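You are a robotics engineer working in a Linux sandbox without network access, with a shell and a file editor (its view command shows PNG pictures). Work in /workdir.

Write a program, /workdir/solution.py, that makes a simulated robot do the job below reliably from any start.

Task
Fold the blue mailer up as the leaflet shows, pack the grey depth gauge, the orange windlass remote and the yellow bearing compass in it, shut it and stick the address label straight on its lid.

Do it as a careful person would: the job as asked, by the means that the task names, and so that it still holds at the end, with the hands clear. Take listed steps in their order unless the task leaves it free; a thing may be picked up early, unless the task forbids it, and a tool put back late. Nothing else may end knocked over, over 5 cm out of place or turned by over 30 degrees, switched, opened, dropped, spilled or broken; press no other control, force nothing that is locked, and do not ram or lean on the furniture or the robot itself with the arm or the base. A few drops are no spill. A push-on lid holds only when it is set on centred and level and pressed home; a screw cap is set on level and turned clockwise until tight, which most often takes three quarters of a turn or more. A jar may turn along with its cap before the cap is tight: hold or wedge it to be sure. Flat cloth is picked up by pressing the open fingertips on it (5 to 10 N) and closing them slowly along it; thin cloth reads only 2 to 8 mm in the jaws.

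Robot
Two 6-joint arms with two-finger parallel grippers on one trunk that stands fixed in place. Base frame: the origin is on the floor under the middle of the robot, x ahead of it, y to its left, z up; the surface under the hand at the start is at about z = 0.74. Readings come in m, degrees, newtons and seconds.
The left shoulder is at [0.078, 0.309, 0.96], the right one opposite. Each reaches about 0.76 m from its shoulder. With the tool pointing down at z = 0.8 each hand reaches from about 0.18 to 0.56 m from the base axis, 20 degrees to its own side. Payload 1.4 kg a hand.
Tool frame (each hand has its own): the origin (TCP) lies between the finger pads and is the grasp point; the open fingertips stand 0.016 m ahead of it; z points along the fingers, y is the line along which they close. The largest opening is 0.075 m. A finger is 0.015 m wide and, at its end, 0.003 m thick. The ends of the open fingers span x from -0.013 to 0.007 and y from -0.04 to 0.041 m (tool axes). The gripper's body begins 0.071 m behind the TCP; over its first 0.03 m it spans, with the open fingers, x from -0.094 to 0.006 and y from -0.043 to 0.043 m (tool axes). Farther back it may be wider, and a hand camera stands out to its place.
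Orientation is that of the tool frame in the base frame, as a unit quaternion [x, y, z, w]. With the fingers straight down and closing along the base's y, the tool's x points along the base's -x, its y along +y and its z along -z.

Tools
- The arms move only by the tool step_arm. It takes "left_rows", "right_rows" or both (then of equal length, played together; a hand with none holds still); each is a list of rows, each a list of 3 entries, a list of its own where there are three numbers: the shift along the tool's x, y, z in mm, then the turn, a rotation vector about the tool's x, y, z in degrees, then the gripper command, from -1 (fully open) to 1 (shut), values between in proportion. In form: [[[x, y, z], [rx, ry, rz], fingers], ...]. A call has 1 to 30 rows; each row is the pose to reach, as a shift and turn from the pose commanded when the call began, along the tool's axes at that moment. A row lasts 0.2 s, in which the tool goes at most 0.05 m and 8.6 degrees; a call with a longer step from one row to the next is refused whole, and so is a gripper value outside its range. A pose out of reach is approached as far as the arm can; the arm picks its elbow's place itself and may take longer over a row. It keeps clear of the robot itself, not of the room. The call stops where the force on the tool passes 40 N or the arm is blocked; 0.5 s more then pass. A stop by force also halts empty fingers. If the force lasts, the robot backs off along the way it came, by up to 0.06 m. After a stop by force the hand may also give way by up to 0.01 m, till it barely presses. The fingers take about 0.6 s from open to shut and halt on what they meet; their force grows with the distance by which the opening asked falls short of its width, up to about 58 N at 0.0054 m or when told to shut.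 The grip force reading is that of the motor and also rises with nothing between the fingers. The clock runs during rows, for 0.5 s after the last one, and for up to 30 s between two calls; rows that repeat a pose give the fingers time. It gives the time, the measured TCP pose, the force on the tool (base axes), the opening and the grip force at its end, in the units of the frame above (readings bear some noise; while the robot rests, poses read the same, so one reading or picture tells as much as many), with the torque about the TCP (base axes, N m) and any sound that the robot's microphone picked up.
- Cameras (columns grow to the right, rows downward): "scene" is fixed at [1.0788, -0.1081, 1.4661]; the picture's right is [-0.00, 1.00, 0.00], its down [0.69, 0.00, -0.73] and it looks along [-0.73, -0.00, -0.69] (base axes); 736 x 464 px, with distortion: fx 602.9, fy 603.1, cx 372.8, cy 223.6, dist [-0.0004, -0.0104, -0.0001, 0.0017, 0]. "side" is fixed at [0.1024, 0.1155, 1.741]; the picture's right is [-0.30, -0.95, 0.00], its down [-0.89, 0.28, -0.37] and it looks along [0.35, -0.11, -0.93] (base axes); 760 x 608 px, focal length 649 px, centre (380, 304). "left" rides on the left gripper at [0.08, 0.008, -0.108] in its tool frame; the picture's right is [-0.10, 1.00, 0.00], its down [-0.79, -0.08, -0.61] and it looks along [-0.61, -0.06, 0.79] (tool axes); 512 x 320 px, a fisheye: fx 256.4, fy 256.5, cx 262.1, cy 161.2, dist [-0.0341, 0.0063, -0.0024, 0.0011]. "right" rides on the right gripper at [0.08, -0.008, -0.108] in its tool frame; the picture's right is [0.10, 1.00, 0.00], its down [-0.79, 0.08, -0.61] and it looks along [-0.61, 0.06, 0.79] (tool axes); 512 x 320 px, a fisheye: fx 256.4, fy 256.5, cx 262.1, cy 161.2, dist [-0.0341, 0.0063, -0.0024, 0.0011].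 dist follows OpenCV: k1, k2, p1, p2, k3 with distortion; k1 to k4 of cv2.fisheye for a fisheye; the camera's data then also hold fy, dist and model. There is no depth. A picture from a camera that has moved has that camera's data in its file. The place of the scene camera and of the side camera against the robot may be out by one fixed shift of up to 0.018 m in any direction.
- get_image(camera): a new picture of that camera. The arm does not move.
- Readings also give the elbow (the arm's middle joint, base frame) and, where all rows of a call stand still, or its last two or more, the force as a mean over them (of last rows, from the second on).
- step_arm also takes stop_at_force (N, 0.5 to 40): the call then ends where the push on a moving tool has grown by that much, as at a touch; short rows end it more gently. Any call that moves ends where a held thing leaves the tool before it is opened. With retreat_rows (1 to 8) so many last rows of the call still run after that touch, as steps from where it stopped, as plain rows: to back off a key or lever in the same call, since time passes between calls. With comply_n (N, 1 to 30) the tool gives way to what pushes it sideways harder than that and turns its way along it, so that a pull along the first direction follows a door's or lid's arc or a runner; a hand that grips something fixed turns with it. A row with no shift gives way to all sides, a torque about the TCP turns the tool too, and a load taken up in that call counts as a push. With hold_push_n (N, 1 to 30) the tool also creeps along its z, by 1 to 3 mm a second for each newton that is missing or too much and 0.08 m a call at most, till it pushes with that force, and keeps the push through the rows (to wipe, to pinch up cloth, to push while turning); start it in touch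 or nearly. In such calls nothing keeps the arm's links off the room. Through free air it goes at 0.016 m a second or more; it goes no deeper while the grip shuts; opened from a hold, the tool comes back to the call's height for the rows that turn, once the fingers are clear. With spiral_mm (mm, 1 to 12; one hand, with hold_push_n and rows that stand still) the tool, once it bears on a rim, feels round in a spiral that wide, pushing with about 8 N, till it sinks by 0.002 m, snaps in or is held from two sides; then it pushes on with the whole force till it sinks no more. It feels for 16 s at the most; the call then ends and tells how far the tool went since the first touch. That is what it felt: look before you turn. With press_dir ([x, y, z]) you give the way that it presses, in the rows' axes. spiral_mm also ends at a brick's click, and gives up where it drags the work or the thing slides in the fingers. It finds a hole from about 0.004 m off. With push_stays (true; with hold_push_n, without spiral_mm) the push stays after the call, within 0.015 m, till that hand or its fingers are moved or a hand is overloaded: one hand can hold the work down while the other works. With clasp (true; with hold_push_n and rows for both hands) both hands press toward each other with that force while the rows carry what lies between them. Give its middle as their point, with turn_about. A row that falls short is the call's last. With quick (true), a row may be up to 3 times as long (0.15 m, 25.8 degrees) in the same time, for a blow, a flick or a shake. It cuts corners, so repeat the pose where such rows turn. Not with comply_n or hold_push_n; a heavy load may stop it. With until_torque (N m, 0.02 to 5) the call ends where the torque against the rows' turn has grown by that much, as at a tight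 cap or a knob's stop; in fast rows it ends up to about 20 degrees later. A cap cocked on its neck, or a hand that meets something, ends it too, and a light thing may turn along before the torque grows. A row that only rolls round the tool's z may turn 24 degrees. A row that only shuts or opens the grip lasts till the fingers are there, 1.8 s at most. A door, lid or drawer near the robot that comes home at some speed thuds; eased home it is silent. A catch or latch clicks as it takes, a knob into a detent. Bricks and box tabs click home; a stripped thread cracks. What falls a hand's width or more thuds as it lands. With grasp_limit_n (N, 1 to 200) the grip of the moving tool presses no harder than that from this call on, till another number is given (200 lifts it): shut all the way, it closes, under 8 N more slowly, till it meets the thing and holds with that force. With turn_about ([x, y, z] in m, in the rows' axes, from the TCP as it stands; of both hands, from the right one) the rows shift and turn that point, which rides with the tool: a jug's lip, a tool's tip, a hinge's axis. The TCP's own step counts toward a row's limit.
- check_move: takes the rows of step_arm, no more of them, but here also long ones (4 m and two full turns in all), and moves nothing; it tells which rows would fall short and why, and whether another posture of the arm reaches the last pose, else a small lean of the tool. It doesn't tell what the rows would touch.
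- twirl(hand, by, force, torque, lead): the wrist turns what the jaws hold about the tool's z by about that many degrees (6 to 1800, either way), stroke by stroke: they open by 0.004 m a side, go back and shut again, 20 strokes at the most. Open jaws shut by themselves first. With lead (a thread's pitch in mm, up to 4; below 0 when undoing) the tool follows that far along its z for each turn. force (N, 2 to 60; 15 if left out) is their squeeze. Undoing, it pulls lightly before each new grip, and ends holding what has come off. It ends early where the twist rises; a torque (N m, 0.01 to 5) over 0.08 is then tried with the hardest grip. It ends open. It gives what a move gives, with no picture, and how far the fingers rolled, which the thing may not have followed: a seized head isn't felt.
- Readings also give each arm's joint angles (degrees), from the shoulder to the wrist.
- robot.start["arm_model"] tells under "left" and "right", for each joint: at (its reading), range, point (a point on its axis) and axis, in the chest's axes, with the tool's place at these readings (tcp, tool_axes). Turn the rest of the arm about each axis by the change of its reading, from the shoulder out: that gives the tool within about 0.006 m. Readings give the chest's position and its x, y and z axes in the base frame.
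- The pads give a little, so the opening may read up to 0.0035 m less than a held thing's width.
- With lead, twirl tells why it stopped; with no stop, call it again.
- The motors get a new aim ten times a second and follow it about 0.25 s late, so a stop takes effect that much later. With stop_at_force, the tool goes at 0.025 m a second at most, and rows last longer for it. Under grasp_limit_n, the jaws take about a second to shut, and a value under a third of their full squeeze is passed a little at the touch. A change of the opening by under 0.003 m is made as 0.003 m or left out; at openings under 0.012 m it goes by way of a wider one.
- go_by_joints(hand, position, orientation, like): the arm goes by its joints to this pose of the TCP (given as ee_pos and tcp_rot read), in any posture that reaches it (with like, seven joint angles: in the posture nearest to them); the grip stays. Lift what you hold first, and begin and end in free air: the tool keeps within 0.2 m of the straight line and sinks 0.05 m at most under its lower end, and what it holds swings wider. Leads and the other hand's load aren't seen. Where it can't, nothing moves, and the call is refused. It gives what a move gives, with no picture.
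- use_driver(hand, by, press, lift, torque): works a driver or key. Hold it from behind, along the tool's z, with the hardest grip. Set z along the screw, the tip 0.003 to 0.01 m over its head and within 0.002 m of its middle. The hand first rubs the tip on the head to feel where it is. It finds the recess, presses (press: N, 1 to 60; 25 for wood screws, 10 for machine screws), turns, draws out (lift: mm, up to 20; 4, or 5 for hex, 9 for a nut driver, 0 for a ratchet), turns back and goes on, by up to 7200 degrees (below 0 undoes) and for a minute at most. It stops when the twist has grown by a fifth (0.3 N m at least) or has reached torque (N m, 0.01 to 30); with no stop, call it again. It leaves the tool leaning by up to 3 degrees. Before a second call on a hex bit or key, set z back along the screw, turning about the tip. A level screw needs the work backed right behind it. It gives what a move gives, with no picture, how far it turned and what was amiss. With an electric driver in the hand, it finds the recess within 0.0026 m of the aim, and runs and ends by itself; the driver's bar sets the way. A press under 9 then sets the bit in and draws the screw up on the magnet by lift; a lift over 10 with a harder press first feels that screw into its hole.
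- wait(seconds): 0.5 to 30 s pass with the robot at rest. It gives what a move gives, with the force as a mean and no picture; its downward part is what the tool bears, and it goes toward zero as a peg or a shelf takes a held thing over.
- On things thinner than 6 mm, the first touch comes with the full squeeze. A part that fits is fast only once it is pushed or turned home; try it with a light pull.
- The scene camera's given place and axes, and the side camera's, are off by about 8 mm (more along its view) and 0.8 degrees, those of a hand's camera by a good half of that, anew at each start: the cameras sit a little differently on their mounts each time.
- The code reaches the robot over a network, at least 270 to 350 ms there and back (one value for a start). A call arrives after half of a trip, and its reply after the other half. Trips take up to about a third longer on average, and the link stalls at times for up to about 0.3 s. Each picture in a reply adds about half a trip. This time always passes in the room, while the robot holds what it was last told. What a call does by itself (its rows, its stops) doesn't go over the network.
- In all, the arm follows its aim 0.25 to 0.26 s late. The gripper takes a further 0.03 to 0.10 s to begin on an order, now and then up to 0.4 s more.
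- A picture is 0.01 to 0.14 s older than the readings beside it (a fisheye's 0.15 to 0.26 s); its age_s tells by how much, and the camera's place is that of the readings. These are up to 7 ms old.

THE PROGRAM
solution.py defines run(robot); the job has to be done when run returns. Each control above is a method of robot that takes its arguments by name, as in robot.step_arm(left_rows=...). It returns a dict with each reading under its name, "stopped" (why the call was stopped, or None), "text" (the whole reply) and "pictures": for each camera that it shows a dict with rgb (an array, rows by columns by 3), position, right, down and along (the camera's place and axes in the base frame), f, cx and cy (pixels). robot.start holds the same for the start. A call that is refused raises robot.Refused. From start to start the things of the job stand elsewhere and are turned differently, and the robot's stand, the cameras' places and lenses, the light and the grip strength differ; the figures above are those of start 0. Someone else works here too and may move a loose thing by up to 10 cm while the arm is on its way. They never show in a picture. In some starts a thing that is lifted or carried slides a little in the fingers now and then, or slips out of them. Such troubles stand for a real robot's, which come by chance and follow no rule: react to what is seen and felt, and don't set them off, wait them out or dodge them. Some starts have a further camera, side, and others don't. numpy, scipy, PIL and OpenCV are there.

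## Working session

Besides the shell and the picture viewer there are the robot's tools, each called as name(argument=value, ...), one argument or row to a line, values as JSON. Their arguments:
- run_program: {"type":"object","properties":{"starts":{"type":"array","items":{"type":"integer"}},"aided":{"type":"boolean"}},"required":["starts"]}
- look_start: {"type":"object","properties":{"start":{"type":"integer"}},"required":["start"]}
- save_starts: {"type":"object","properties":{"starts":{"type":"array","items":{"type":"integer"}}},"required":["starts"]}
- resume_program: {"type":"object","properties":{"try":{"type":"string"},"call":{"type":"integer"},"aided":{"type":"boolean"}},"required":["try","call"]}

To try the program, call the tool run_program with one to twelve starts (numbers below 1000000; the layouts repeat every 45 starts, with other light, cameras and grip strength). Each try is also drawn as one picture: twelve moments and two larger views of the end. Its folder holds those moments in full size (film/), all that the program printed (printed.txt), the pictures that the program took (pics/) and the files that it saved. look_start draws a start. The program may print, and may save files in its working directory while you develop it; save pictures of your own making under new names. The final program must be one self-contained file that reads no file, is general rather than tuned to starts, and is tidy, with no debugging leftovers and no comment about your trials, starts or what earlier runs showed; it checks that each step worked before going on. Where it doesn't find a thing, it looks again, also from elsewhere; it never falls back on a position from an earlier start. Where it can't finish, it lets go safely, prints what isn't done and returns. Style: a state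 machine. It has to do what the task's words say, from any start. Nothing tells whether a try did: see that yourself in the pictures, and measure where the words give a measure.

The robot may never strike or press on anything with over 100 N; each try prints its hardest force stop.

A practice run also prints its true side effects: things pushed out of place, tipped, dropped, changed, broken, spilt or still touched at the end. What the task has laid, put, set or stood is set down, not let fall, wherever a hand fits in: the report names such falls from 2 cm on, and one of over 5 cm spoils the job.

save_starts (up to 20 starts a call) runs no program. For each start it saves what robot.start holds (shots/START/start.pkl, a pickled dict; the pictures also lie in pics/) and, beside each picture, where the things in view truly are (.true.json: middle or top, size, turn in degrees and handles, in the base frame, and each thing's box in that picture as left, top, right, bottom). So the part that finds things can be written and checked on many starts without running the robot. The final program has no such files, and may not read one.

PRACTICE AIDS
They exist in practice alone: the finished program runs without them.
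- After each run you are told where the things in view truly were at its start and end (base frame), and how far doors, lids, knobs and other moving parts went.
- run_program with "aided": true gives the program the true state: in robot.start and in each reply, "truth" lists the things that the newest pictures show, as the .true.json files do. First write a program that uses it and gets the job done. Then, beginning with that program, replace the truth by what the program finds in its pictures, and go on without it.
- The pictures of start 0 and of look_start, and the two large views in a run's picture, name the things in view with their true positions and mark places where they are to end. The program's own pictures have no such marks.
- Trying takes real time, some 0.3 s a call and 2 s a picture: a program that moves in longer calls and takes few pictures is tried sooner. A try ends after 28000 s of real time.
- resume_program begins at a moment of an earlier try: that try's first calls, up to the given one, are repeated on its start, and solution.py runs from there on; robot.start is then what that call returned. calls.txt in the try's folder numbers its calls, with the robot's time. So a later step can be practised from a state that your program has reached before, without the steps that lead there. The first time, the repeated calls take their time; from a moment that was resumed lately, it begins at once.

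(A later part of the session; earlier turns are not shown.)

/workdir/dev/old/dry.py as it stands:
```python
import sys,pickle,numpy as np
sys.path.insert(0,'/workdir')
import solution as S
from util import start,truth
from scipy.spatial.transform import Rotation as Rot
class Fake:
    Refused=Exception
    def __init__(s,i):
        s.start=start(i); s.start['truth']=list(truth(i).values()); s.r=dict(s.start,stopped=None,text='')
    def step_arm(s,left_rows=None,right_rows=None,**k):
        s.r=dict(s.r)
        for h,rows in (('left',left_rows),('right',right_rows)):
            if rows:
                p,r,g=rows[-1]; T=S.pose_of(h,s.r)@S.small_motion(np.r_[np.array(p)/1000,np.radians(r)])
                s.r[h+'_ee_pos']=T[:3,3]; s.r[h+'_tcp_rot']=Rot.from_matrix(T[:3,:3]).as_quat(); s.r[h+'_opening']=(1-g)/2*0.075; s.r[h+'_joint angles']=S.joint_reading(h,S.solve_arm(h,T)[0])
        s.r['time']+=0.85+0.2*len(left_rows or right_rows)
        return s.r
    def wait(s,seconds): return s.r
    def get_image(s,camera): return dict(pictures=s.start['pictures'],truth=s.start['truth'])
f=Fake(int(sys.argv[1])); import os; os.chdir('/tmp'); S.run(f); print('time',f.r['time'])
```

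```bash
cd /workdir/dev; cat mk.sh; cat p70_job.py
```

```text
#!/bin/bash
cd /workdir/dev; cat p[0-9][0-9]_*.py "$@" > ../solution.py; python3 -m py_compile ../solution.py; date


# ---------------------------------------------------------------- the job

RAKING = {0.03: [EITHER, (-8, 8), (-8, 8), (-50, 50)], 0.0: [EITHER, (-90, 90), (-58, 58), (-45, 45)]}  # by opening
LAYING = [(-12, 12), (-180, 180)]
LABELLING = [(-0.028, 0.028), (-100, 100), (0, 40), EITHER, EITHER, (8, 40)]


class Job(Hands):
    """The states of the job. Each either finds its work done or does one step of it, and names the next state."""

    def __init__(self, robot):
        super().__init__(robot)
        self.places = {}   # of the board, the leaflet, the label and the items that are not packed
        self.packed, self.labelled, self.front_top = [], False, 148
        self.item = None   # the item that is being packed
        self.put_off = []  # the items that were left for later, because they were hard to get at
        self.grip = None   # the tool's pose in the frame of what it carries
        self.taken = None  # the manoeuvre with which that was picked up
        self.tries = collections.Counter()  # by panel, so that a fold that has failed is tried in another way

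    def note(self, name, place):
        """Keeps a thing's place, and the hands away from it."""
        self.places[name] = place
        if name == 'board':
            foot = on_table(spot_of(place) - (0, 0, 180 * round(yaw_of(place) / 180)))
            self.places[name] = shift(0, 0, BOARD_TOP - TABLE) @ foot
            self.room.add(name, foot, (*BOARD.half, BOARD_TOP - TABLE))
            self.room.add('basket', foot @ shift(0.07, 0.25, 0), (0.23, 0.15, 0.068))
        elif name == 'leaflet':
            self.room.add(name, place @ shift(-0.003, 0, 0) @ LEAFLET_BOX, (0.1, 0.23, 0.16))
        elif name == 'label':
            self.room.add('feeder', on_table(spot_of(place @ shift(FEEDER[0], 0, 0))), (0.06, 0.06, FEEDER_TOP - TABLE))
            self.room.add(name, place, (*LABEL.half, 0.001))
        else:
            self.room.add(name, place, (*ITEMS[name].half, ITEMS[name].height))

    def over_mailer(self, place, beyond=0.0):
        return depth_inside('floor', carry(inverse(self.mailer.place), place[:3, 3])) > -beyond

    def ground_at(self, place):
        """The level and the shades of what an item would lie on there."""
        if (abs(carry(inverse(self.places['board']), place[:3, 3])[:2]) < BOARD.half).all():
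            return BOARD_TOP, ('green',)
        if self.over_mailer(place):
            return TABLE + CARD, ('blue',)
        return TABLE, GROUND

    def sight(self, name, views):
        """Looks for a thing where it was, then round about, then everywhere; tells whether the views show it."""
        shape, level = {'board': (BOARD, BOARD_TOP), 'label': (LABEL, FEEDER_TOP)}.get(name) or (ITEMS[name], BOARD_TOP)

        def guesses():
            if name in self.places:
                yield self.places[name].copy()
            for known in [name] + ['board'] * (name in ITEMS):
                if known in self.places:
                    x, y = self.places[known][:2, 3]
                    yield search(views, shape, level, region=(x - 0.16, x + 0.16, y - 0.14, y + 0.14))[0]
            yield search(views, shape, level)[0]

        for place in guesses():
            other = ('dark', 'wood') if name == 'label' else None
            if name in ITEMS:
                place[2, 3], other = self.ground_at(place)
            place, match = refine(views, shape, place, (0.01, 0.01, 10), self.random, card=self.mailer.frames(), other=other)
            if name == 'label' and self.over_mailer(place, 0.03):
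                continue
            if match > (0.33 if name == self.item and self.over_mailer(place) and self.over_mailer(self.places[name]) else 0.42):
                self.note(name, place)
                return True
        return False

    def seek_out(self, name, hand, point=None):
        """Looks for a thing from near where it was, and if need be from other places."""
        point = self.places[name][:3, 3] if point is None else point
        for wander in (0, 0.04, 0.1, 0.2):
            view = self.behold(hand, point + wander * unit(self.random.normal(size=3) * (1, 1, 0)))
            if self.sight(name, [view] + (self.eyes.views(*self.eyes.fixed) if wander else [])):
                return
        raise Setback(f'the {name} is not to be seen')

    def approach(self, name, errand):
        """Takes a hand to the start of its errand at a loose thing, looks at that again, and gives the manoeuvre."""
        first, before = errand()['hover'][0], self.places[name]
        self.travel(errand.hand, first.pose, first.told)
        seen = self.sight(name, self.eyes.views(errand.hand, 'scene'))
        if not seen:
            self.seek_out(name, errand.hand)
        way, angle = apart(before, self.places[name])
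        if way > 0.012 or angle > 10:
            raise Setback(f'the {name} is not where it was')
        if not seen:
            self.travel(errand.hand, first.pose, first.told)
        self.room.remove(name)
        steps = errand()
        self.motion.move(errand.hand, steps['hover'])
        self.motion.settle([errand.hand])
        return steps

    def check_grip(self, shape, views, doubt, sag=np.eye(4)):
        """Looks how a thing lies in the fingers, in which it may have slid; tells whether the views show it there."""
        expected = self.arms[self.carrier].pose @ inverse(self.grip) @ sag
        place, match = refine(views, shape, expected, doubt, self.random)
        way, angle = apart(expected, place)
        if match > 0.42 and (way > 0.004 or angle > 3):
            self.grip = inverse(place) @ expected @ self.grip
        return match > 0.3

    def left_to_do(self):
        done = {'fold the mailer up': len(self.locked) == 2} | {f'pack the {name}': name in self.packed for name in ITEMS}
        done |= {'shut the lid': self.mailer is not None and self.mailer.folds['lid'] > 84, 'stick the label on': self.labelled}
        return [step for step in done if not done[step]]

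    def give_up(self):
        """Puts back what a hand carries, and takes both hands away."""
        with contextlib.suppress(*TROUBLES):
            if self.carrier:
                hand, steps, self.carrier = self.carrier, self.taken, None
                self.travel(hand, steps['lift'][-1].pose, 0)
                self.motion.move(hand, steps['lift'][::-1] + steps['shut'] + 2 * steps['enter'] + steps['hover'], speed=0.012, slips=3)
        with contextlib.suppress(*TROUBLES):
            self.cramped = 1
            self.recover()

    def survey(self):
        self.find_blank()
        self.calibrate()
        return 'find the things'

    def find_things(self):
        middle, fixed = self.mailer.place[:3, 3], self.eyes.views(*self.eyes.fixed)
        ahead = [self.behold(hand, middle + (0.33, 0.1 * s, 0), unit(2 * X - Z), 0.1) for hand, s in SIDE.items()]
        aside = {hand: middle + (0.17, 0.31 * s, 0) for hand, s in SIDE.items()}
        views = self.look(ahead + [self.behold(hand, aside[hand], radius=0.1) for hand in SIDE] + fixed).views
        self.room.edge = near_edge(views, middle[0] - 0.06)
        leaflet, score = search(views[:4], LEAFLET, TABLE, 0.003, 2, yaws=(-14, 15),
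                                region=(middle[0] + 0.22, middle[0] + 0.55, middle[1] - 0.45, middle[1] + 0.45))
        if score > 0.45:
            self.note('leaflet', leaflet)
        for name in ('board', 'label', *ITEMS):
            hand = 'right' if name == 'label' else 'left'
            if not self.sight(name, views):
                self.seek_out(name, hand, self.places['board'][:3, 3] if name in ITEMS else aside[hand])
        self.wish = vector(0.385, min(self.places['board'][1, 3] - 0.34, -0.06), 5)
        return 'crease the flaps'

    def crease_flaps(self):
        """Creases the inner walls, so that a finger fits under them, and stands the back ears up."""
        folds = self.mailer.folds
        inners = [side + ' inner' for side in SIDE if folds[side + ' inner'] < 9]
        ears = sorted((side + ' back ear' for side in ('right', 'left') if folds[side + ' back ear'] < 76), key=lambda name: -folds[name])
        for name in inners:
            if not ears or (folds[ears[0]] < 6 and self.choose(self.pinching(name, (-0.012, 0.012)))[0] > TIGHT):
                self.pinch(name, (-0.012, 0.012))
                return 'crease the flaps'
        if not ears:
            return 'lift the back'
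        if folds[ears[0]] < 6:
            self.pinch(max(ears, key=lambda name: min(self.choose(self.pinching(name, (0.075, 0.104)))[0], ROOMY)), (0.075, 0.104))
        else:
            self.push_over(ears[0], (0.075, 0.104), 148, 15)
        return 'crease the flaps'

    def hoisting(self, tops, end=None):
        return [option for top in tops for side in ('right', 'left')
                for option in self.cranking(side + ' back ear', 'back', [top], BACK_EAR_GRIP, [side], end)]

    def lift_back(self):
        """Creases the back wall, which lifts the lid off the table."""
        back = self.mailer.folds['back']
        if back > 41:
            return 'fold the front'
        self.crank_over('back', self.hoisting([90, 84] if back > 18 else [90, 84, 58]), dict.fromkeys(['back'] + self.handles(), 3))
        return 'lift the back'

    def fold_front(self):
        front = self.mailer.folds['front']
        if front > 85.5:
            return 'fold the ears'
        if front < 17:
            self.pinch('front', (-0.085, 0.085))
        else:
            self.front_top = min(self.front_top + (88 - front) / 0.6, 156) if front > 70 else 148
            self.push_over('front', (-0.085, 0.085), self.front_top, 21)
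        return 'fold the front'

    def askew_ears(self):
        """The free ears that do not stand square. One that leans out would jam its side wall as that rises."""
        sides = [side for side in self.free_hands('right') if self.mailer.folds[side + ' outer'] < 30]
        ears = [side + part for part in (' front ear', ' back ear') for side in sides]
        return [name for name in ears if abs(self.mailer.folds[name] - 90) > (7.5 if self.tries[name] < 2 else 18)]

    def fold_ears(self):
        for name in self.askew_ears()[:1]:
            self.tries[name] += 1
            along, top = (-0.112, -0.085) if 'front' in name else (0.085, 0.112), 147 if self.mailer.folds[name] < 90 else 86
            options = self.cranking(name, name, [top], [along, (0.02, 0.045), (-130, 130), EITHER], hands_for(name), 85)
            self.crank_over(name, options, {name: 3}, 25)
        return 'fold the ears' if self.askew_ears() else 'lock the walls'

    def hoist_back(self):
        """One hand raises the back wall by its ear and holds it, so that the other can roll the far side wall in."""
        if not self.hoist:
            top = 89.5 - 0.4 * self.mailer.folds['lid']
            options = [[hoist, self.raising(side, {'back': 90}), self.rolling(side, {'back': 90, side + ' outer': 45})]
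                       for hoist, in self.hoisting([top], top) for side in [OTHER[hoist.hand]]]
            options.sort(key=lambda option: -self.mailer.folds[option[1].hand + ' outer'] // 25)
            worker, steps = self.begin(options, self.bearing_down(), dict.fromkeys(['back'] + self.handles(), 3))
            self.grasp(worker.hand, steps, 200)
            self.unsure = {'back': (30, 90)}
            self.motion.move(worker.hand, steps['work'])
            self.hoist, self.unsure = Hoist(worker.hand, steps), {}
        self.mailer = self.mailer.folded({'back': 88})
        self.motion.move(self.hoist.hand, [self.hoist.hold] * 2, speed=0.006)
        self.let_go()
        self.look(self.eyes.views(OTHER[self.hoist.hand], 'scene'), doubts={'back': 3, 'lid': 3})
        lack = 88.5 - self.mailer.folds['back']
        if lack < 4:
            return 'lock the walls'
        if self.hoist.extra > 12:
            self.cramped = 1
            raise Setback('the back wall does not come upright')
        self.hoist.further(self.mailer, min(lack, 10))
        return 'hoist the back'

    def lock_walls(self):
        if self.locked:
            self.wish = vector(0.37, min(self.places['board'][1, 3] - 0.23, 0), 0)
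        if len(self.locked) == 2:
            return 'fetch an item'
        if self.askew_ears():
            return 'fold the ears'
        if not self.locked and not self.hoist:
            return 'hoist the back'
        side = OTHER[self.locked[0] if self.locked else self.hoist.hand]
        parts = wall_parts(side)
        outer, top, inner = (self.mailer.folds[name] for name in parts)
        if outer > 82 and top + inner > 165:
            self.seat_side(side)
        elif outer > 30:
            self.roll_side(side)
        elif inner < 42 and self.tries[parts[0]] % 3 < 2:
            self.raise_side(side)
            if self.mailer.folds[parts[0]] < 30:
                self.tries[parts[0]] += 1
                self.measure(self.free_hands(side), dict.fromkeys(ears_of(side), (65, 100)))
        else:
            self.tries[parts[0]] += 1
            self.crank_over(parts[0], self.cranking(parts[2], parts[0], (86, 72), INNER_GRIP, [side]), {parts[2]: 3}, 25)
        return 'lock the walls'

    def laying(self, grip, cant, spin):
        shape = ITEMS[self.item]
        slot = self.mailer.place @ shift(*SLOTS[self.item], CARD) @ frame(turn(Z, spin if shape.turns == 1 else 90 + 90 * sign(spin)))
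        return lay(self.mailer, shape, slot, grip, cant)

    def grips(self, askew, lean):
        """The bounds of the numbers for taking the item."""
        shape = ITEMS[self.item]
        along, askew = (0.4 * shape.half[0], askew) if shape.turns > 1 else (0, 180)
        return [(-along, along), (-lean, lean), EITHER, (-askew, askew), (-8, 8)]

    def taking(self, place, *p):
        return take(self.mailer, ITEMS[self.item], place, item_grip(*p[:3]), *p[3:])

    def easy_grips(self, askew):
        return [EITHER] + self.grips(askew, 0)[2:]

    def taking_easily(self, place, share, flip, *p):
        """Takes the item with one of the grips with which it is easily laid in."""
        along, lean = (-0.015 * share * sign(flip), 7 * share - 35) if ITEMS[self.item].turns > 1 else (0, share - 42)
        return self.taking(place, along, lean, flip, *p)

    def rake_item(self, least, detour):
        """Pushes or pulls the item to where it can be taken with the least margin, if need be after a further push of
        up to detour sideways; tells whether there was a way to."""
        name, shape = self.item, ITEMS[self.item]

        def afterwards(heading, length, aside, *grip):
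            stops = [self.places[name] @ frame(position=turned(turn(Z, heading), vector(on * length, off * aside, 0)))
                     for on, off in ((0.5, 0), (1, 0), (1, 0.5), (1, 1))]
            steps = self.taking_easily(stops[-1], *grip)
            for stop in stops:
                steps.margins.append(self.room.gaps(moved_balls(stop, item_balls(shape) + (0, 0, 0.009, 0))).min(-1) / 0.004)
                if self.ground_at(self.places[name])[0] == BOARD_TOP:
                    steps.margins.append((BOARD.half - abs(carry(inverse(self.places['board']), stop[..., :3, 3])[..., :2])).min(-1) / 0.03)
            steps.liking = steps.liking - 2 * (length + abs(aside))
            return steps

        def raking(*p):
            return rake(self.mailer, shape, self.places[name], *p)

        ways = [(0.015, 0.16), (-detour, detour)]
        ends = [(self.plan(Errand('left', functools.partial(afterwards, heading), ways + self.easy_grips(12))), heading)
                for heading in range(0, 360, 90 if shape.turns > 1 else 45)]
        errands = [Errand('left', functools.partial(raking, heading, end.numbers[0], opening), bounds)
                   for end, heading in sorted(ends, key=lambda pair: -pair[0].margin) if end.margin > least
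                   for opening, bounds in RAKING.items()]
        worker = errands and self.roomiest(errands, self.parked('right'), 0.45)
        if not errands or worker.margin < 0.1:
            return False
        steps = self.approach(name, worker)
        self.motion.move('left', steps['enter'], speed=0.005)
        self.motion.follow({'left': steps['work']}, 0.005, speed=0.005)
        self.motion.move('left', steps['leave'], speed=0.006)
        self.note(name, steps['work'][-1].pose @ inverse(steps['enter'][-1].pose) @ self.places[name])
        return True

    def fetch_item(self):
        """Takes the next item. One that is hard to get at waits for the others, and is then raked to a better place."""
        if self.carrier:
            return 'lay the item'
        waiting = [name for name in ITEMS if name not in self.packed]
        if not waiting:
            return 'fold the lid flaps'
        for name in waiting:
            self.note(name, self.places[name])
        name = self.item = min(waiting, key=lambda name: (not self.over_mailer(self.places[name]), self.put_off.count(name)))
        self.park('right')
        self.seek_out(name, 'left')
        shape, place = ITEMS[name], self.places[name]
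        self.room.remove(name)
        if self.over_mailer(place):
            self.packed.append(name)
            self.item = None
            return 'fetch an item'

        def packing(*p):
            return fetching(self.taking(self.places[name], *p[:5]), self.laying(item_grip(*p[:3]), *p[5:]))

        margin = self.choose(either(SIDE, functools.partial(self.taking_easily, place), self.easy_grips(18)))[0]
        if margin < 0.55 and self.choose(either(SIDE, packing, self.grips(20, 42) + LAYING))[0] < 0.55:
            turns = self.put_off.count(name) + 3 * (len(waiting) == 1)
            least = 0.35 if turns < 3 else np.clip(margin + 0.3, 0.05, 0.35)
            if any(self.rake_item(least, detour) for detour in (0, 0.16)[:turns]):
                return 'fetch an item'
            self.put_off.append(name)
            if turns < 3:
                return 'fetch an item'
        worker = self.prepare(either(SIDE, packing, self.grips(28, 45) + LAYING))[0]
        self.park(OTHER[worker.hand])
        steps = self.approach(name, worker)
        self.grasp(worker.hand, steps, 25, 2 * shape.half[1] - 0.008)
        self.carrier, self.taken, self.grip = worker.hand, steps, item_grip(*worker.numbers[:3])
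        self.motion.move(worker.hand, steps['lift'], speed=0.015)
        return 'lay the item'

    def lay_item(self):
        name, hand = self.item, self.carrier
        if not hand:
            return 'fetch an item'
        shape = ITEMS[name]
        if self.arms[hand].opening < 2 * shape.half[1] - 0.008:
            print(f'The {name} has slipped out of the fingers.')
            self.carrier = None
            return 'fetch an item'
        self.park(OTHER[hand])
        worker = self.plan(Errand(hand, lambda *p: self.laying(self.grip, *p), LAYING), self.posture(OTHER[hand]))
        self.arrive(worker, held=moved_balls(inverse(self.grip), item_balls(shape)))
        self.check_grip(shape, [self.eyes.last[hand]], (0.025, 0.001, 1))
        steps = worker()
        self.motion.move(hand, steps['hover'] + steps['lower'][:-1], speed=0.012)
        aside = self.feel_for_floor(hand, steps, np.sign(SLOTS[name][1]) * self.mailer.place[:3, 1])
        laid = aside @ steps['land'][-1].pose @ inverse(self.grip)
        self.carrier, self.places[name] = None, shift(0, 0, CARD) @ on_table(spot_of(laid))
        self.motion.move(hand, [step.moved(aside) for step in steps['leave']], speed=0.012, slips=3)
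        return 'fetch an item'

    def feel_for_floor(self, hand, steps, sideways):
        """Sets an item down, a little to one side if it or a finger lands on its neighbour; gives that shift."""
        arm, above = self.arms[hand], []
        for way in (0, 0.0045, -0.0045, 0.009, -0.009):
            aside = shift(*way * sideways)
            above = above[-1:] + [steps['lower'][-1].moved(aside)]
            self.motion.move(hand, above, speed=0.008)
            self.motion.move(hand, [step.moved(aside) for step in steps['land']], speed=0.004)
            short = carry(arm.pose, (0, 0, TIP))[2] - carry(arm.meant, (0, 0, TIP))[2]
            if short < 0.008:
                break
        if short > 0.03:
            raise Setback(f'the {self.item} does not go in')
        return aside

    def fold_lid_flaps(self):
        folds = self.mailer.folds
        for name in ('right wing', 'left wing'):
            if folds[name] < 35:
                options = self.cranking(name, name, (110, 98), [(0.15, 0.235), (0.015, 0.048), (-100, 100), EITHER], [name.split()[0]], gap=0.018)
                self.crank_over(name, options, {name: 3, 'lid': 3})
                return 'fold the lid flaps'
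            if folds[name] < 83:
                self.squeeze_over(name, 158)
                return 'fold the lid flaps'
        if folds['tuck'] > 36:
            return 'shut the lid'
        options = self.cranking('tuck', 'tuck', (90, 80), [(-0.08, 0.08), (0.012, 0.05), (-110, 110), EITHER], SIDE, gap=0.018)
        self.crank_over('tuck', options, {'tuck': 3, 'lid': 3})
        return 'fold the lid flaps'

    def labelling(self):
        def build(across, askew, pitch, flip, about, slope):
            shut = self.mailer.folded({'lid': 90, 'tuck': 90})
            steps = fetching(peel(shut, self.places['label'], across, askew, pitch, flip),
                             apply_label(shut, label_held(across, askew, pitch, flip), about, slope))
            steps.liking = steps.liking - (pitch / 50) ** 2 - (askew / 150) ** 2
            return steps

        self.room.remove('label')
        return Errand('right', build, LABELLING)

    def shut_lid(self):
        """One hand stands behind the mailer while the other one shuts it."""
        lid, tuck = self.mailer.folds['lid'], self.mailer.folds['tuck']
        if lid > 84 and tuck > 80:
            return 'clear away' if self.labelled else 'peel the label'
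        if lid > 62:
            return 'open the lid' if lid + tuck < 165 else 'press the lid'

        def backing(worker):
            states, along = self.states_of(worker), worker.numbers[0]
            return [Errand(OTHER[worker.hand], lambda *p: backstop(states(), *p), [(along - 0.012, along + 0.012)] + ANY_LEAN)]

        higher, hands = 3 * min(self.tries['lid'], 2), self.free_hands(list(SIDE)[self.tries['lid'] % 2])
        options = either(hands, lambda *p: shut(self.mailer, higher, *p), [(-0.03, 0.03), (0.022, 0.04), (-15, 20), (-40, 40), EITHER])
        worker, steps = self.begin([option + [self.labelling()] for option in options], backing, {'tuck': 2, 'lid': 3})
        hand, self.unsure = worker.hand, {'lid': (0, 92), 'tuck': (40, 110)}
        self.tries['lid'] += 1
        self.motion.move(hand, steps['enter'], speed=0.012, grasp_limit_n=200)
        self.motion.move(hand, steps['tip'], speed=0.008)
        self.mailer = steps['tip'][-1].card
        self.motion.follow({hand: steps['lead']}, 0.003, speed=0.005, slips=3)
        self.mailer = self.mailer.folded({'lid': 88, 'tuck': 92})
        self.motion.move(hand, steps['press'], speed=0.006, rate=3, slips=3)
        self.motion.wait(10)
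        self.motion.move(hand, steps['leave'], speed=0.01)
        self.let_go()
        self.check_lid()
        return 'shut the lid'

    def check_lid(self):
        """Looks at the mailer's front from both sides, where a tuck that has missed its place would stand out."""
        front = carry(self.mailer.place, (-0.07, 0, 0.05))
        views = [self.behold(hand, front, turned(self.mailer.place, unit(-SIDE[hand] * Y - 0.8 * Z))) for hand in SIDE]
        fitted = self.look(views, 0.005, 2).views
        guesses = [self.mailer.folded({'lid': lid, 'tuck': tuck}) for lid in range(50, 91, 4) for tuck in (45, 55, 65, 176 - 0.95 * lid)]
        self.mailer = guesses[coverage(fitted, guesses).argmax()]
        self.look(views, doubts={'lid': 4, 'tuck': 5 * (self.mailer.folds['tuck'] < 70)})
        self.unsure = {}

    def press_lid(self):
        worker, steps = self.begin(either(SIDE, lambda *p: press_home(self.mailer, *p), [(-0.04, 0.04)] + ANY_LEAN), doubts={'lid': 3})
        self.unsure = {'lid': (50, 92)}
        self.motion.move(worker.hand, steps['press'], speed=0.006)
        self.motion.wait(10)
        self.motion.move(worker.hand, steps['leave'], speed=0.01)
        self.check_lid()
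        return 'shut the lid'

    def open_lid(self):
        """Lifts a lid that has come down with its tuck outside, unless it rises far enough by itself."""
        self.motion.wait(20)
        self.check_lid()
        if not 62 < self.mailer.folds['lid'] < 165 - self.mailer.folds['tuck']:
            return 'shut the lid'
        options = self.cranking('tuck', 'lid', [40], [(-0.08, 0.08), (0.012, 0.05), (-130, 130), EITHER], SIDE, 40, 0.018)
        worker, steps = self.begin(options, doubts={'lid': 3, 'tuck': 3})
        self.grasp(worker.hand, steps)
        self.unsure = {'lid': (30, 92)}
        self.motion.move(worker.hand, steps['work'] + steps['leave'], speed=0.01, slips=3)
        self.verify(worker.hand, {'lid': 40})
        return 'shut the lid'

    def peel_label(self):
        if self.carrier:
            return 'lay the label'
        self.park('left')
        self.seek_out('label', 'right')
        worker = self.prepare([[self.labelling()]])[0]
        steps = self.approach('label', worker)
        self.motion.move('right', steps['enter'], speed=0.01)
        self.motion.settle(['right'])
        for limit in (25, 200):
            with contextlib.suppress(Setback):
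                self.motion.move('right', steps['shut'], grasp_limit_n=limit)
        self.carrier, self.taken, self.grip = 'right', steps, label_held(*worker.numbers[:4])
        self.motion.move('right', steps['lift'], speed=0.006)
        return 'lay the label'

    def lay_label(self):
        if not self.carrier:
            return 'press the label'
        self.park('left')
        worker = self.plan(Errand('right', lambda *p: apply_label(self.mailer, self.grip, *p), LABELLING[4:]), self.posture('left'))
        self.travel('right', shift(0, 0, 0.02) @ worker()['hover'][0].pose, 0, moved_balls(inverse(self.grip), LABEL_BALLS))
        sag = label_point(LABEL_DROOP)
        label = self.arms['right'].pose @ inverse(self.grip) @ sag
        views = self.look([self.behold('left', label[:3, 3], -label[:3, 2], 0.04), self.eyes.view('scene')]).views
        if not self.check_grip(LABEL, views, (0.012, 0.02, 25), sag) and self.sight('label', self.eyes.views(*self.eyes.fixed)):
            print('The label is still on the feeder.')
            self.carrier = None
            return 'peel the label'
        steps = worker()
        self.motion.move('right', steps['hover'])
        self.motion.settle(['right'])
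        self.motion.move('right', steps['lower'], speed=0.006)
        self.carrier = None
        self.motion.move('right', [step for step in steps['leave'] for _ in range(2)], speed=0.006, slips=3)
        return 'press the label'

    def press_label(self):
        self.park('left')
        spot = self.mailer.place @ shift(*LABEL_SPOT)
        views = self.look([self.behold('right', spot[:3, 3]), self.eyes.view('scene')]).views
        place, match = refine(views, LABEL, self.mailer.place @ shift(*LABEL_SPOT), (0.02, 0.02, 15), self.random, other=('blue',))
        if match < 0.42:
            print('The label is not on the lid.')
            return 'peel the label'
        on_lid = inverse(self.mailer.place) @ place
        worker, steps = self.begin(either(('right', 'left'), lambda *p: dab(self.mailer, self.mailer.place @ on_lid, *p), [EITHER, (-30, 30)]))
        self.motion.move(worker.hand, steps['work'] + steps['leave'], speed=0.012)
        self.labelled = True
        self.check_lid()
        return 'shut the lid'

    def clear_away(self):
        for hand in SIDE:
            self.park(hand)
        return 'done'


# state: (what it does, how often it may be entered)
STATES = {
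    'survey': (Job.survey, 4),
    'find the things': (Job.find_things, 4),
    'crease the flaps': (Job.crease_flaps, 18),
    'lift the back': (Job.lift_back, 8),
    'fold the front': (Job.fold_front, 14),
    'fold the ears': (Job.fold_ears, 14),
    'hoist the back': (Job.hoist_back, 12),
    'lock the walls': (Job.lock_walls, 24),
    'fetch an item': (Job.fetch_item, 34),
    'lay the item': (Job.lay_item, 12),
    'fold the lid flaps': (Job.fold_lid_flaps, 14),
    'shut the lid': (Job.shut_lid, 18),
    'press the lid': (Job.press_lid, 3),
    'open the lid': (Job.open_lid, 7),
    'peel the label': (Job.peel_label, 5),
    'lay the label': (Job.lay_label, 4),
    'press the label': (Job.press_label, 4),
    'clear away': (Job.clear_away, 3),
}
```

```bash
cd /workdir/dev; cat x_dev.py z80_run.py; cat e45.py; cat t103.py; cat dry.py | head -150
```

```text
# ---- development harness
import sys, pickle, glob, os, time, traceback, collections
np.set_printoptions(precision=3,suppress=True,linewidth=200)
SHORT=lambda n:n.replace('blue mailer ','').replace('lid wing','wing').replace('wall top','top').replace(' wall','').replace('lid tuck','tuck').replace('tuck flap','tuck')
ABB=lambda k:k.replace('right ','R').replace('left ','L').replace(' ear','E').replace('front','fr').replace('back','bk')
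class Spy:
    def __init__(s,robot,n=0): s.r=robot; s.n=n; s.truth={}; s.log=[]; s.job=None; s.fresh={}
    def __getattr__(s,k):
        a=getattr(s.r,k)
        if k in('start','Refused') or not callable(a): return a
        def f(**kw):
            try: r=a(**kw)
            finally: s.n+=1
            if k=='get_image':
                for t in r.get('truth') or []: s.truth[t['name']]=t; s.fresh[t['name']]=s.n
                s.log.append(dict(n=s.n,cam=kw['camera'],truth=r.get('truth'),state=freeze(s.job)))
            elif r.get('stopped') or any(w in r.get('text','') for w in('out of reach','sound','click','heard')): P('  !!',s.n,r.get('stopped'),[l[:150] for l in r['text'].split('\n') if not l.startswith(('left_','right_','chest','time','stopped'))])
            return r
        return f
LINES=[]
def P(*a): LINES.append(' '.join(str(x) for x in a))
def freeze(j):
    def plain(o):
        if isinstance(o,collections.Counter): return o.copy()
        if isinstance(o,dict): return {k:plain(v) for k,v in o.items() if k not in('robot','pictures','truth','arm_model','random','letting_go','step','hoist','taken')}
        if isinstance(o,(list,tuple)): return type(o)(plain(v) for v in o)
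        if type(o).__name__=='View': return dict(__cls='View',**{k:v for k,v in o.__dict__.items() if k in('size','focal','centre','fisheye','dist','nominal','camera')})
        if type(o).__name__ in('Arm','Motion','Eyes','Room','Mailer','Linkage') or o is j: return dict(__cls=type(o).__name__,**plain({k:v for k,v in o.__dict__.items() if not(k=='arms' and o is not j)}))
        if isinstance(o,np.ndarray): return o.copy()
        return o
    return plain(j)
def thaw(d,robot,cls=None):
    def build(o):
        if isinstance(o,dict) and '__cls' in o:
            x=object.__new__((cls or Dev) if o is d else globals()[o['__cls']]); x.__dict__.update({k:build(v) for k,v in o.items() if k!='__cls'}); return x
        if isinstance(o,collections.Counter): return o.copy()
        if isinstance(o,dict): return {k:build(v) for k,v in o.items()}
        if isinstance(o,(list,tuple)): return type(o)(build(v) for v in o)
        return o.copy() if isinstance(o,np.ndarray) else o
    j=build(d)
    for a in j.arms.values(): a.step=None
    for v in getattr(j.eyes,'last',{}).values(): v.mask=np.zeros(v.size[::-1],np.uint8)
    j.motion.arms=j.eyes.arms=j.arms; j.motion.robot=j.eyes.robot=robot; j.random=np.random.default_rng(1); j.letting_go=None; j.hoist=None
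    j.room.__dict__.setdefault('edge',0.)
    for k,v in DEFAULTS.items(): j.__dict__.setdefault(k,copy.copy(v))
    return j
DEFAULTS={'put_off':[],'item':None,'cramped':0,'labelled':False,'taken':None,'tries':collections.Counter()}
def true_folds(j): return {SHORT(t['name']):t['now'] for t in j.motion.robot.truth.values() if 'now' in t}
def brief(F): return ' '.join('%s=%.0f'%(ABB(k),v) for k,v in F.items() if abs(v)>=1.5 and not 88.5<v<91.5 or k in('lid',) and abs(v)>1.5)
def errs(j):
    T=true_folds(j); F=j.motion.robot.fresh
    return ' '.join('%s %.0f/%.0f'%(ABB(k),j.mailer.folds[k],v) for k,v in T.items() if abs(v-j.mailer.folds[k])>2.5 and k.split()[-1] not in('top',) and not(k.split()[0] in j.locked and 'inner' in k))
def tr(j,n):
    t=j.motion.robot.truth.get({'label':'address label'}.get(n,n))
    return '%s yaw %.0f tilt %.0f'%(t['centre'],t['yaw'],t['tilt']) if t else '-'
def sp(p): return '(%.3f %.3f %.0f)'%tuple(p)
class Dev(Job):
    def choose(s,options,hold=None):
        t=time.process_time(); r=super().choose(options,hold)
        P('  choose %.1f'%r[0],r[1].hand[0],r[1].numbers.round(3).tolist(),s.margins(r[1].hand,r[1].build(*r[1].numbers[:,None]))[0].round(1) if r[0]<.7 else '',*(('help %.1f'%r[2].margin,r[2].numbers.round(2).tolist()) if r[2] else ()),'%.0fs'%(time.process_time()-t)); return r
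    def station(s,errands):
        t=time.process_time(); r=super().station(errands); P('  station %.1f'%r[0],sp(r[1]),errands[0].hand[0],'%.0fs'%(time.process_time()-t)); return r
    def plan(s,errand,other=None):
        r=super().plan(errand,other)
        if 'rake_item' in (sys._getframe(1).f_code.co_name,sys._getframe(2).f_code.co_name): P('  rake %.1f'%r.margin,np.round(errand.build.args,3).tolist(),r.numbers.round(3).tolist(),s.margins(r.hand,r.build(*r.numbers[:,None]))[0].round(1))
        return r
    def find_things(s):
        r=super().find_things(); P('  edge %.3f'%s.room.edge,[round(t['centre'][0]-.41,3) for n,t in s.motion.robot.truth.items() if 'basket' in n]); return r
    def slide(s,spot):
        r=super().slide(spot); P('  slide',r,sp(spot),'->',sp(spot_of(s.mailer.place))); return r
    def look(s,views,*a,**k):
        f=super().look(views,*a,**k); R=k.get('ranges') or {}
        P('  ',s.motion.robot.n,'look',''.join(v.camera[0] for v in views),'q%.2f'%f.quality,sp(spot_of(s.mailer.place)),' '.join('%s=%.0f%s'%(ABB(n),f.mailer.folds[n],'' if f.shows(n) else '?') for n in R),'|',errs(s)); return f
    def sight(s,name,views):
        r=super().sight(name,views); P('  ',s.motion.robot.n,'sight',name.split()[-1],r,'%.2f'%MATCH[0],sp(spot_of(s.places[name])) if r else '',tr(s,name)); return r
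    def check_grip(s,shape,views,doubt,sag=np.eye(4)):
        e=s.arms[s.carrier].pose@inverse(s.grip)@sag; r=super().check_grip(shape,views,doubt,sag); d=inverse(e)@MATCH[1] if len(MATCH)>1 else e
        P('  ',s.motion.robot.n,'grip',r,'%.2f'%MATCH[0],(1000*d[:2,3]).round(1),'%.1f'%yaw_of(d),'expected',e[:3,3].round(3),'%.0f'%yaw_of(e),tr(s,s.item or 'label')); return r
    def grasp(s,hand,steps,*a):
        try: super().grasp(hand,steps,*a)
        finally:
            if steps['shut']: P('  ',s.motion.robot.n,'grasp',hand[0],'%.1f'%(1000*s.arms[hand].opening))
MATCH=[0]; _refine=refine
def refine(*a,**k):
    r=_refine(*a,**k); MATCH[:]=r[::-1]; return r
_wait=Motion.wait
def _spy_wait(s,seconds):
    _wait(s,seconds)
    if seconds>=3 and isinstance(s.robot,Spy) and PEEK:
        j=s.robot.job; j.eyes.view('scene'); T=true_folds(j)
        P('  ',s.robot.n,'held',' '.join('%s=%.1f'%(ABB(n),T.get(n,-99)) for n in j.unsure),' '.join('%s op %.1f lag %.1f F %s'%(h[0],1000*a.opening,1000*apart(a.pose,a.meant)[0],a.force.round()) for h,a in s.arms.items() if a.load.any()))
Motion.wait=_spy_wait; PEEK=True
TRACED={'pinch','roll_side','seat_side','raise_side','shut_lid','lay_item','peel_label','lay_label'}
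PEEKED={'seat_side','shut_lid'}
_order=Motion.order; CALLS=[]
def _spy_order(s,tool,**k):
    spy=s.robot; stack=[]; f=sys._getframe(1)
    while f: stack.append(f.f_code.co_name); f=f.f_back
    line=[fr.lineno for fr in traceback.extract_stack() if fr.name in TRACED|{'push_over','crank_over','squeeze_over'}]
    try: _order(s,tool,**k)
    finally:
        if isinstance(spy,Spy) and spy.job is not None:
            j=spy.job; free=any(w in stack for w in('travel','settle','arrive','approach','recover','verify','prepare'))
            r=dict(n=spy.n,tool=tool,stack=stack[:8],line=line,t=s.reply['time'],stopped=s.reply['stopped'],args={a:b for a,b in k.items() if 'rows' not in a},rows={h:len(k.get(h+'_rows',())) for h in SIDE},
                arms={h:dict(pose=a.pose,meant=a.meant,aim=a.aim.copy(),goal=a.goal.copy(),reading=a.reading.copy(),load=np.array(a.load),force=a.force.copy(),opening=a.opening,grip=a.grip,squeeze=a.squeeze,moment=s.reply.get(h+'_moment')) for h,a in s.arms.items()},
                place=j.mailer.place if j.mailer else None)
            if PEEK and tool=='step_arm' and not free and PEEKED&set(stack):
                reply=spy.r.get_image(camera='scene'); spy.n+=1
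                r['truth']=reply.get('truth'); spy.log.append(dict(n=spy.n,cam='scene',truth=r['truth'],state=freeze(j),peek=1))
            CALLS.append(r)
Motion.order=_spy_order
def stored(run,n): return pickle.load(open('/workdir/runs/%s/cp.pkl'%run,'rb'))[n]
def drive(robot,resume=None,until='done',cls=None,patience=99,state=None):
    spy=Spy(robot); cps={}
    if resume:
        first,d=stored(*resume); spy.n=resume[1]; j=thaw(d,spy,cls); state=state or first
    else: j=(cls or Dev)(spy); state='survey'
    spy.job=j; visits=collections.Counter(); hurt=False; sets=[]; times=[]
    try:
        while state not in('done',until) and visits[state]<min(STATES[state][1],{'lock the walls':12}.get(state,99)) and len(sets)<=patience:
            visits[state]+=1
            try:
                if hurt: j.recover(); hurt=False
                cps[spy.n]=(state,freeze(j)); P('#',spy.n,state,'t%.0f cpu%.0f'%(j.motion.reply['time'],time.process_time()),'|',brief(true_folds(j)))
                state=getattr(j,STATES[state][0].__name__)()
            except Setback as e:
                w=[f.name for f in traceback.extract_tb(e.__traceback__)][1:]; P('  SETBACK',spy.n,e,'/'.join(w)); hurt=True; sets.append('%d %s: %s'%(spy.n,state,str(e)[:70]))
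        if not hurt: cps[spy.n]=(state,freeze(j))
    except Exception: P(traceback.format_exc()); print(traceback.format_exc()[-900:])
    finally:
        if type(robot).__name__!='Nobody':
            pickle.dump(cps,open('cp.pkl','wb')); pickle.dump(spy.log,open('log.pkl','wb')); pickle.dump(CALLS,open('calls.pkl','wb')); open('trace.txt','w').write('\n'.join(LINES)+'\n')
            print('END',state,spy.n,'t%.0f cpu%.0f'%(j.motion.reply['time'],time.process_time()),brief(true_folds(j))); print('\n'.join(sets[:8]))
    return j,state,sets


def run(robot):
    job, state, visits, upset = Job(robot), 'survey', dict.fromkeys(STATES, 0), False
    while state != 'done':
        work, patience = STATES[state]
        visits[state] += 1
        if visits[state] > patience:
            job.give_up()
            print(f'Stopped at "{state}". Not done: {", ".join(job.left_to_do()) or "nothing"}.')
            return
        try:
            if upset:
                job.recover()
            state, upset = work(job), False
        except TROUBLES as setback:
            print(f'Setback at "{state}": {setback}')
            upset = True
    print('The mailer is folded, packed, shut and labelled.')
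PEEKED={'shut_lid','hoist_back'}
Motion.wait=_wait
def run(robot): drive(robot,patience=6)
import sys; mode=sys.argv[1]; sys.argv=sys.argv[:1]
from dry import *
class T(Dry):
    bad=0
    def survey(j):
        Dry.survey(j); B=j.places['board']
        if mode=='hoist':
            j.mailer=Mailer(on_table((.36,min(B[1,3]-.34,-.06),0)),{'back':46,'front':88,'left inner':15,'right inner':15}|{s+e:85 for s in SIDE for e in(' front ear',' back ear')}); return 'lock the walls'
        j.mailer=Mailer(on_table((.37,min(B[1,3]-.25,0),0)),{n:90. for n in NAMES[1:] if n not in('lid','tuck')}|{'front':88,'back':88.5,'left top':80,'right top':80,'left inner':100,'right inner':100,'tuck':45,'lid':10}); j.locked=list(SIDE); j.packed=list(ITEMS)
        for n in ITEMS: j.room.remove(n)
        return 'shut the lid'
    def look(j,views,*a,**k):
        if j.hoist and j.bad<4 and 'back' in k.get('doubts',{}): j.bad+=1; j.mailer=j.mailer.folded({'back':81}); P('  back 81',j.hoist.extra)
        return Dry.look(j,views)
    def check_lid(j):
        j.unsure={}; j.bad+=1
        if j.bad<5: j.mailer=j.mailer.folded({'lid':66 if j.bad%2 else 56,'tuck':42})
I[0]=13; OUT[0]=sys.stdout
j,state,sets=drive(Nobody(13),cls=T,until='fetch an item' if mode=='hoist' else 'peel the label',patience=9)
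print(state,sets)
from lib import *
import multiprocessing as mp, sys
TH=pickle.load(open('things.pkl','rb')); PEEK=False
class Nobody:
    dry=1
    class Refused(Exception): pass
    def __init__(s,i): s.start=start(i)
def order(s,tool,**k):
    s.robot.n+=1; s.reply=dict(s.reply,stopped=None,text='')
    for h,a in s.arms.items():
        if tool=='step_arm' and h+'_rows' in k:
            a.reading=a.goal.copy(); j=s.robot.job
            a.opening=max(a.grip,a.opening if j.carrier==h and a.grip==0 and j.item else 0)
            if k.get('rate')==1.5: s.clicks+=1
Motion.order=order
_play=Motion.play
def play(s,paths,**k):
    _play(s,paths,**k)
    for h,p in paths.items():
        if p[-1].told!=p[-1].opening: s.arms[h].opening=float(p[-1].opening)
    if k.get('grasp_limit_n')==6: s.clicks+=1
Motion.play=play
class F:
    quality=1
    def shows(s,n): return True
class Dry(Dev):
    def survey(j):
        i=j.i=I[0]; T=truth(i); B,m,L,q,c=TH[i]
        j.mailer=Mailer(on_table((*T['blue mailer']['centre'][:2],T['blue mailer']['yaw']+90))); j.eyes.calibrated=True
        for h in SIDE:
            v=j.eyes.last[h]=View(j.eyes.robot.start['pictures'][h]); v.camera=h; v.nominal=inverse(j.arms[h].nominal.tool(j.arms[h].reading))@v.pose
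        j.eyes.view=lambda c:j.eyes.imagine(c,[j.arms[c].pose],0.02)[0] if c in SIDE else None
        if i in(3,16,21): L=frame(np.eye(3),({3:.69,16:.635,21:.635}[i],-.05,TABLE))
        j.note('board',B); j.note('leaflet',L); t=T['address label']; j.note('label',frame(turn(Z,t['yaw']+90),(*t['centre'][:2],FEEDER_TOP)))
        for n in ITEMS: j.note(n,frame(turn(Z,T[n]['yaw']),(*T[n]['centre'][:2],BOARD_TOP)))
        j.room.edge=pickle.load(open('edges.pkl','rb'))[i]; P('edge',j.room.edge)
        j.wish=vector(0.385,min(B[1,3]-0.34,-0.06),5)
        if len(sys.argv)>3:
            j.mailer=Mailer(on_table((.37,min(B[1,3]-.25,0),0)),{n:90. for n in NAMES[1:] if 'wing' not in n and n not in('lid','tuck')}|{'front':88,'back':88.5,'left top':80,'right top':80,'left inner':100,'right inner':100}); j.locked=list(SIDE); return 'lock the walls'
        return 'crease the flaps'
    def look(j,views,*a,**k): f=F(); f.views=views; return f
    def sight(j,name,views): j.note(name,j.places[name]); return True
    def check_grip(j,*a): return True
    def check_lid(j): j.unsure={}
    def grasp(j,hand,steps,force=25,thinnest=0): Job.grasp(j,hand,steps,force,-1)
refine=lambda views,shape,place,*a,**k:(place,1)
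freeze=lambda j:None
I=[0]; OUT=[None]
def P(*a): LINES.append(' '.join(str(x) for x in a)); print(LINES[-1],file=OUT[0],flush=True)
import lib; lib.P=P; lib.refine=refine; lib.freeze=freeze; lib.PEEK=False
def one(i):
    I[0]=i; LINES.clear(); t=time.process_time(); OUT[0]=open('/workdir/dev/dry/%d.txt'%i,'w')
    j,state,sets=drive(Nobody(i),cls=Dry,until=sys.argv[2] if len(sys.argv)>2 else 'done',patience=5)
    return '%d %s calls %d slides %d cpu %.0f %s'%(i,state,j.motion.robot.n,sum('slide True' in l for l in LINES),time.process_time()-t,sets)
if __name__=='__main__':
    with mp.Pool(2) as pool:
        for r in pool.imap(one,eval(sys.argv[1])): print(r,flush=True)
```

```bash
cd /workdir; ls runs | tail -30; ls runs/078_start112; cat dev/rp.py; cat dev/t109.py
```

```text
075_start39
075_start41
075_start42
075_start43
076_start100
076_start101
076_start102
076_start103
076_start104
076_start105
076_start106
076_start107
076_start108
076_start109
076_start110
076_start111
077_start101
077_start103
078_start112
078_start113
078_start114
078_start115
078_start116
078_start117
078_start118
078_start119
078_start120
078_start121
078_start122
078_start123
calls.txt
film
film.png
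pics
printed.txt
solution.py
# offline calibration of a final-build run from its own pictures
from lib import *
class Tape:
    truth={}; fresh={}; n=0
    def __init__(s,run,i):
        s.D='/workdir/runs/%s/pics/'%run; s.start=start(i); s.F={int(os.path.basename(f).split('_')[0]):f for f in glob.glob(s.D+'*.png') if not os.path.basename(f).startswith('000')}
        s.start['pictures']={os.path.basename(f)[4:-4]:loadpic(f) for f in glob.glob(s.D+'000_*.png')}
    def get_image(s,camera): return dict(pictures={camera:s.pic})
def nominal_cam(j,h):
    S=start(0); a=Arm(h,S); return inverse(a.nominal.tool(a.reading))@View(S['pictures'][h]).pose
def see(j,n,opening=0.02):
    T=j.eyes.robot; f=T.F[n]; cam=f.split('_')[-1][:-4]; T.pic=loadpic(f)
    if cam in SIDE:
        a=j.arms[cam]; a.reading=a.nominal.solve(View(T.pic).pose@inverse(nominal_cam(j,cam)))[0]; a.goal=a.reading.copy(); a.opening=opening
    return j.eyes.view(cam)
def calibrated(run):
    T=Tape(run,0); j=Dev(T); N=sorted(T.F); fixed=len(j.eyes.fixed)
    views=[see(j,n) for n in N[:fixed]]; place=search(views,BLANK,TABLE,0.006,4)[0]; j.mailer=Fit(Mailer(place),views,level_doubt(place,0.012,2.5),{}).mailer
    before=see(j,N[fixed]); views=[see(j,n,OPEN) for n in N[fixed+1:fixed+17]]
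    for h in SIDE: a=j.arms[h]; a.reading=a.true.solve(j.berth(h))[0]
    views+=[see(j,n) for n in N[fixed+17:2*fixed+17]]
    j.mailer=Mailer(j.eyes.calibrate(j.mailer.place,views+[before])); return j
from rp import *
j=calibrated('078_start118')
F={'back':43,'front':87,'right front ear':87,'left front ear':87,'right back ear':88,'left back ear':88,'right inner':18,'left inner':14}
def go(ns,op,**k):
    V=[see(j,n,o) for n,o in zip(ns,op)]; f=Job.look(j,V,**k); print(ns,'q%.2f'%f.quality,spot_of(f.mailer.place).round(3),' '.join('%.1f'%j.mailer.folds[s+e] for s in('right','left') for e in(' front ear',' back ear')),[f.shows(n) for n in k.get('ranges',())]); return f
j.mailer=Mailer(on_table((.382,-.125,-3)),F)
V=[see(j,534,.022),see(j,535)]; j.mailer=seek(V,j.mailer,.12,40,{},j.random)
go([534,535],[.022,0],metres=.01,degrees=3,doubts={'right back ear':5})
for d in (0.7,5):
    j.mailer=Mailer(on_table((.382,-.12,-3)),F)
    go([550,551],[.022,0],metres=.007,degrees=3,doubts={'right back ear':d})
    go([554,555],[.04,0])
    go([563,564],[.02,0],doubts={'back':3,'right back ear':3,'left back ear':3})
    j.mailer=j.mailer.folded({'back':88})
    go([572,573],[.04,0],doubts={'back':3,'lid':3})
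    go([577,578],[0,0],doubts={'right inner':3})
j.mailer=j.mailer.folded({'right back ear':88,'right inner':25})
go([586,587],[0,0],metres=.005,degrees=2,ranges=dict.fromkeys(ears_of('right'),(65,100)))
```

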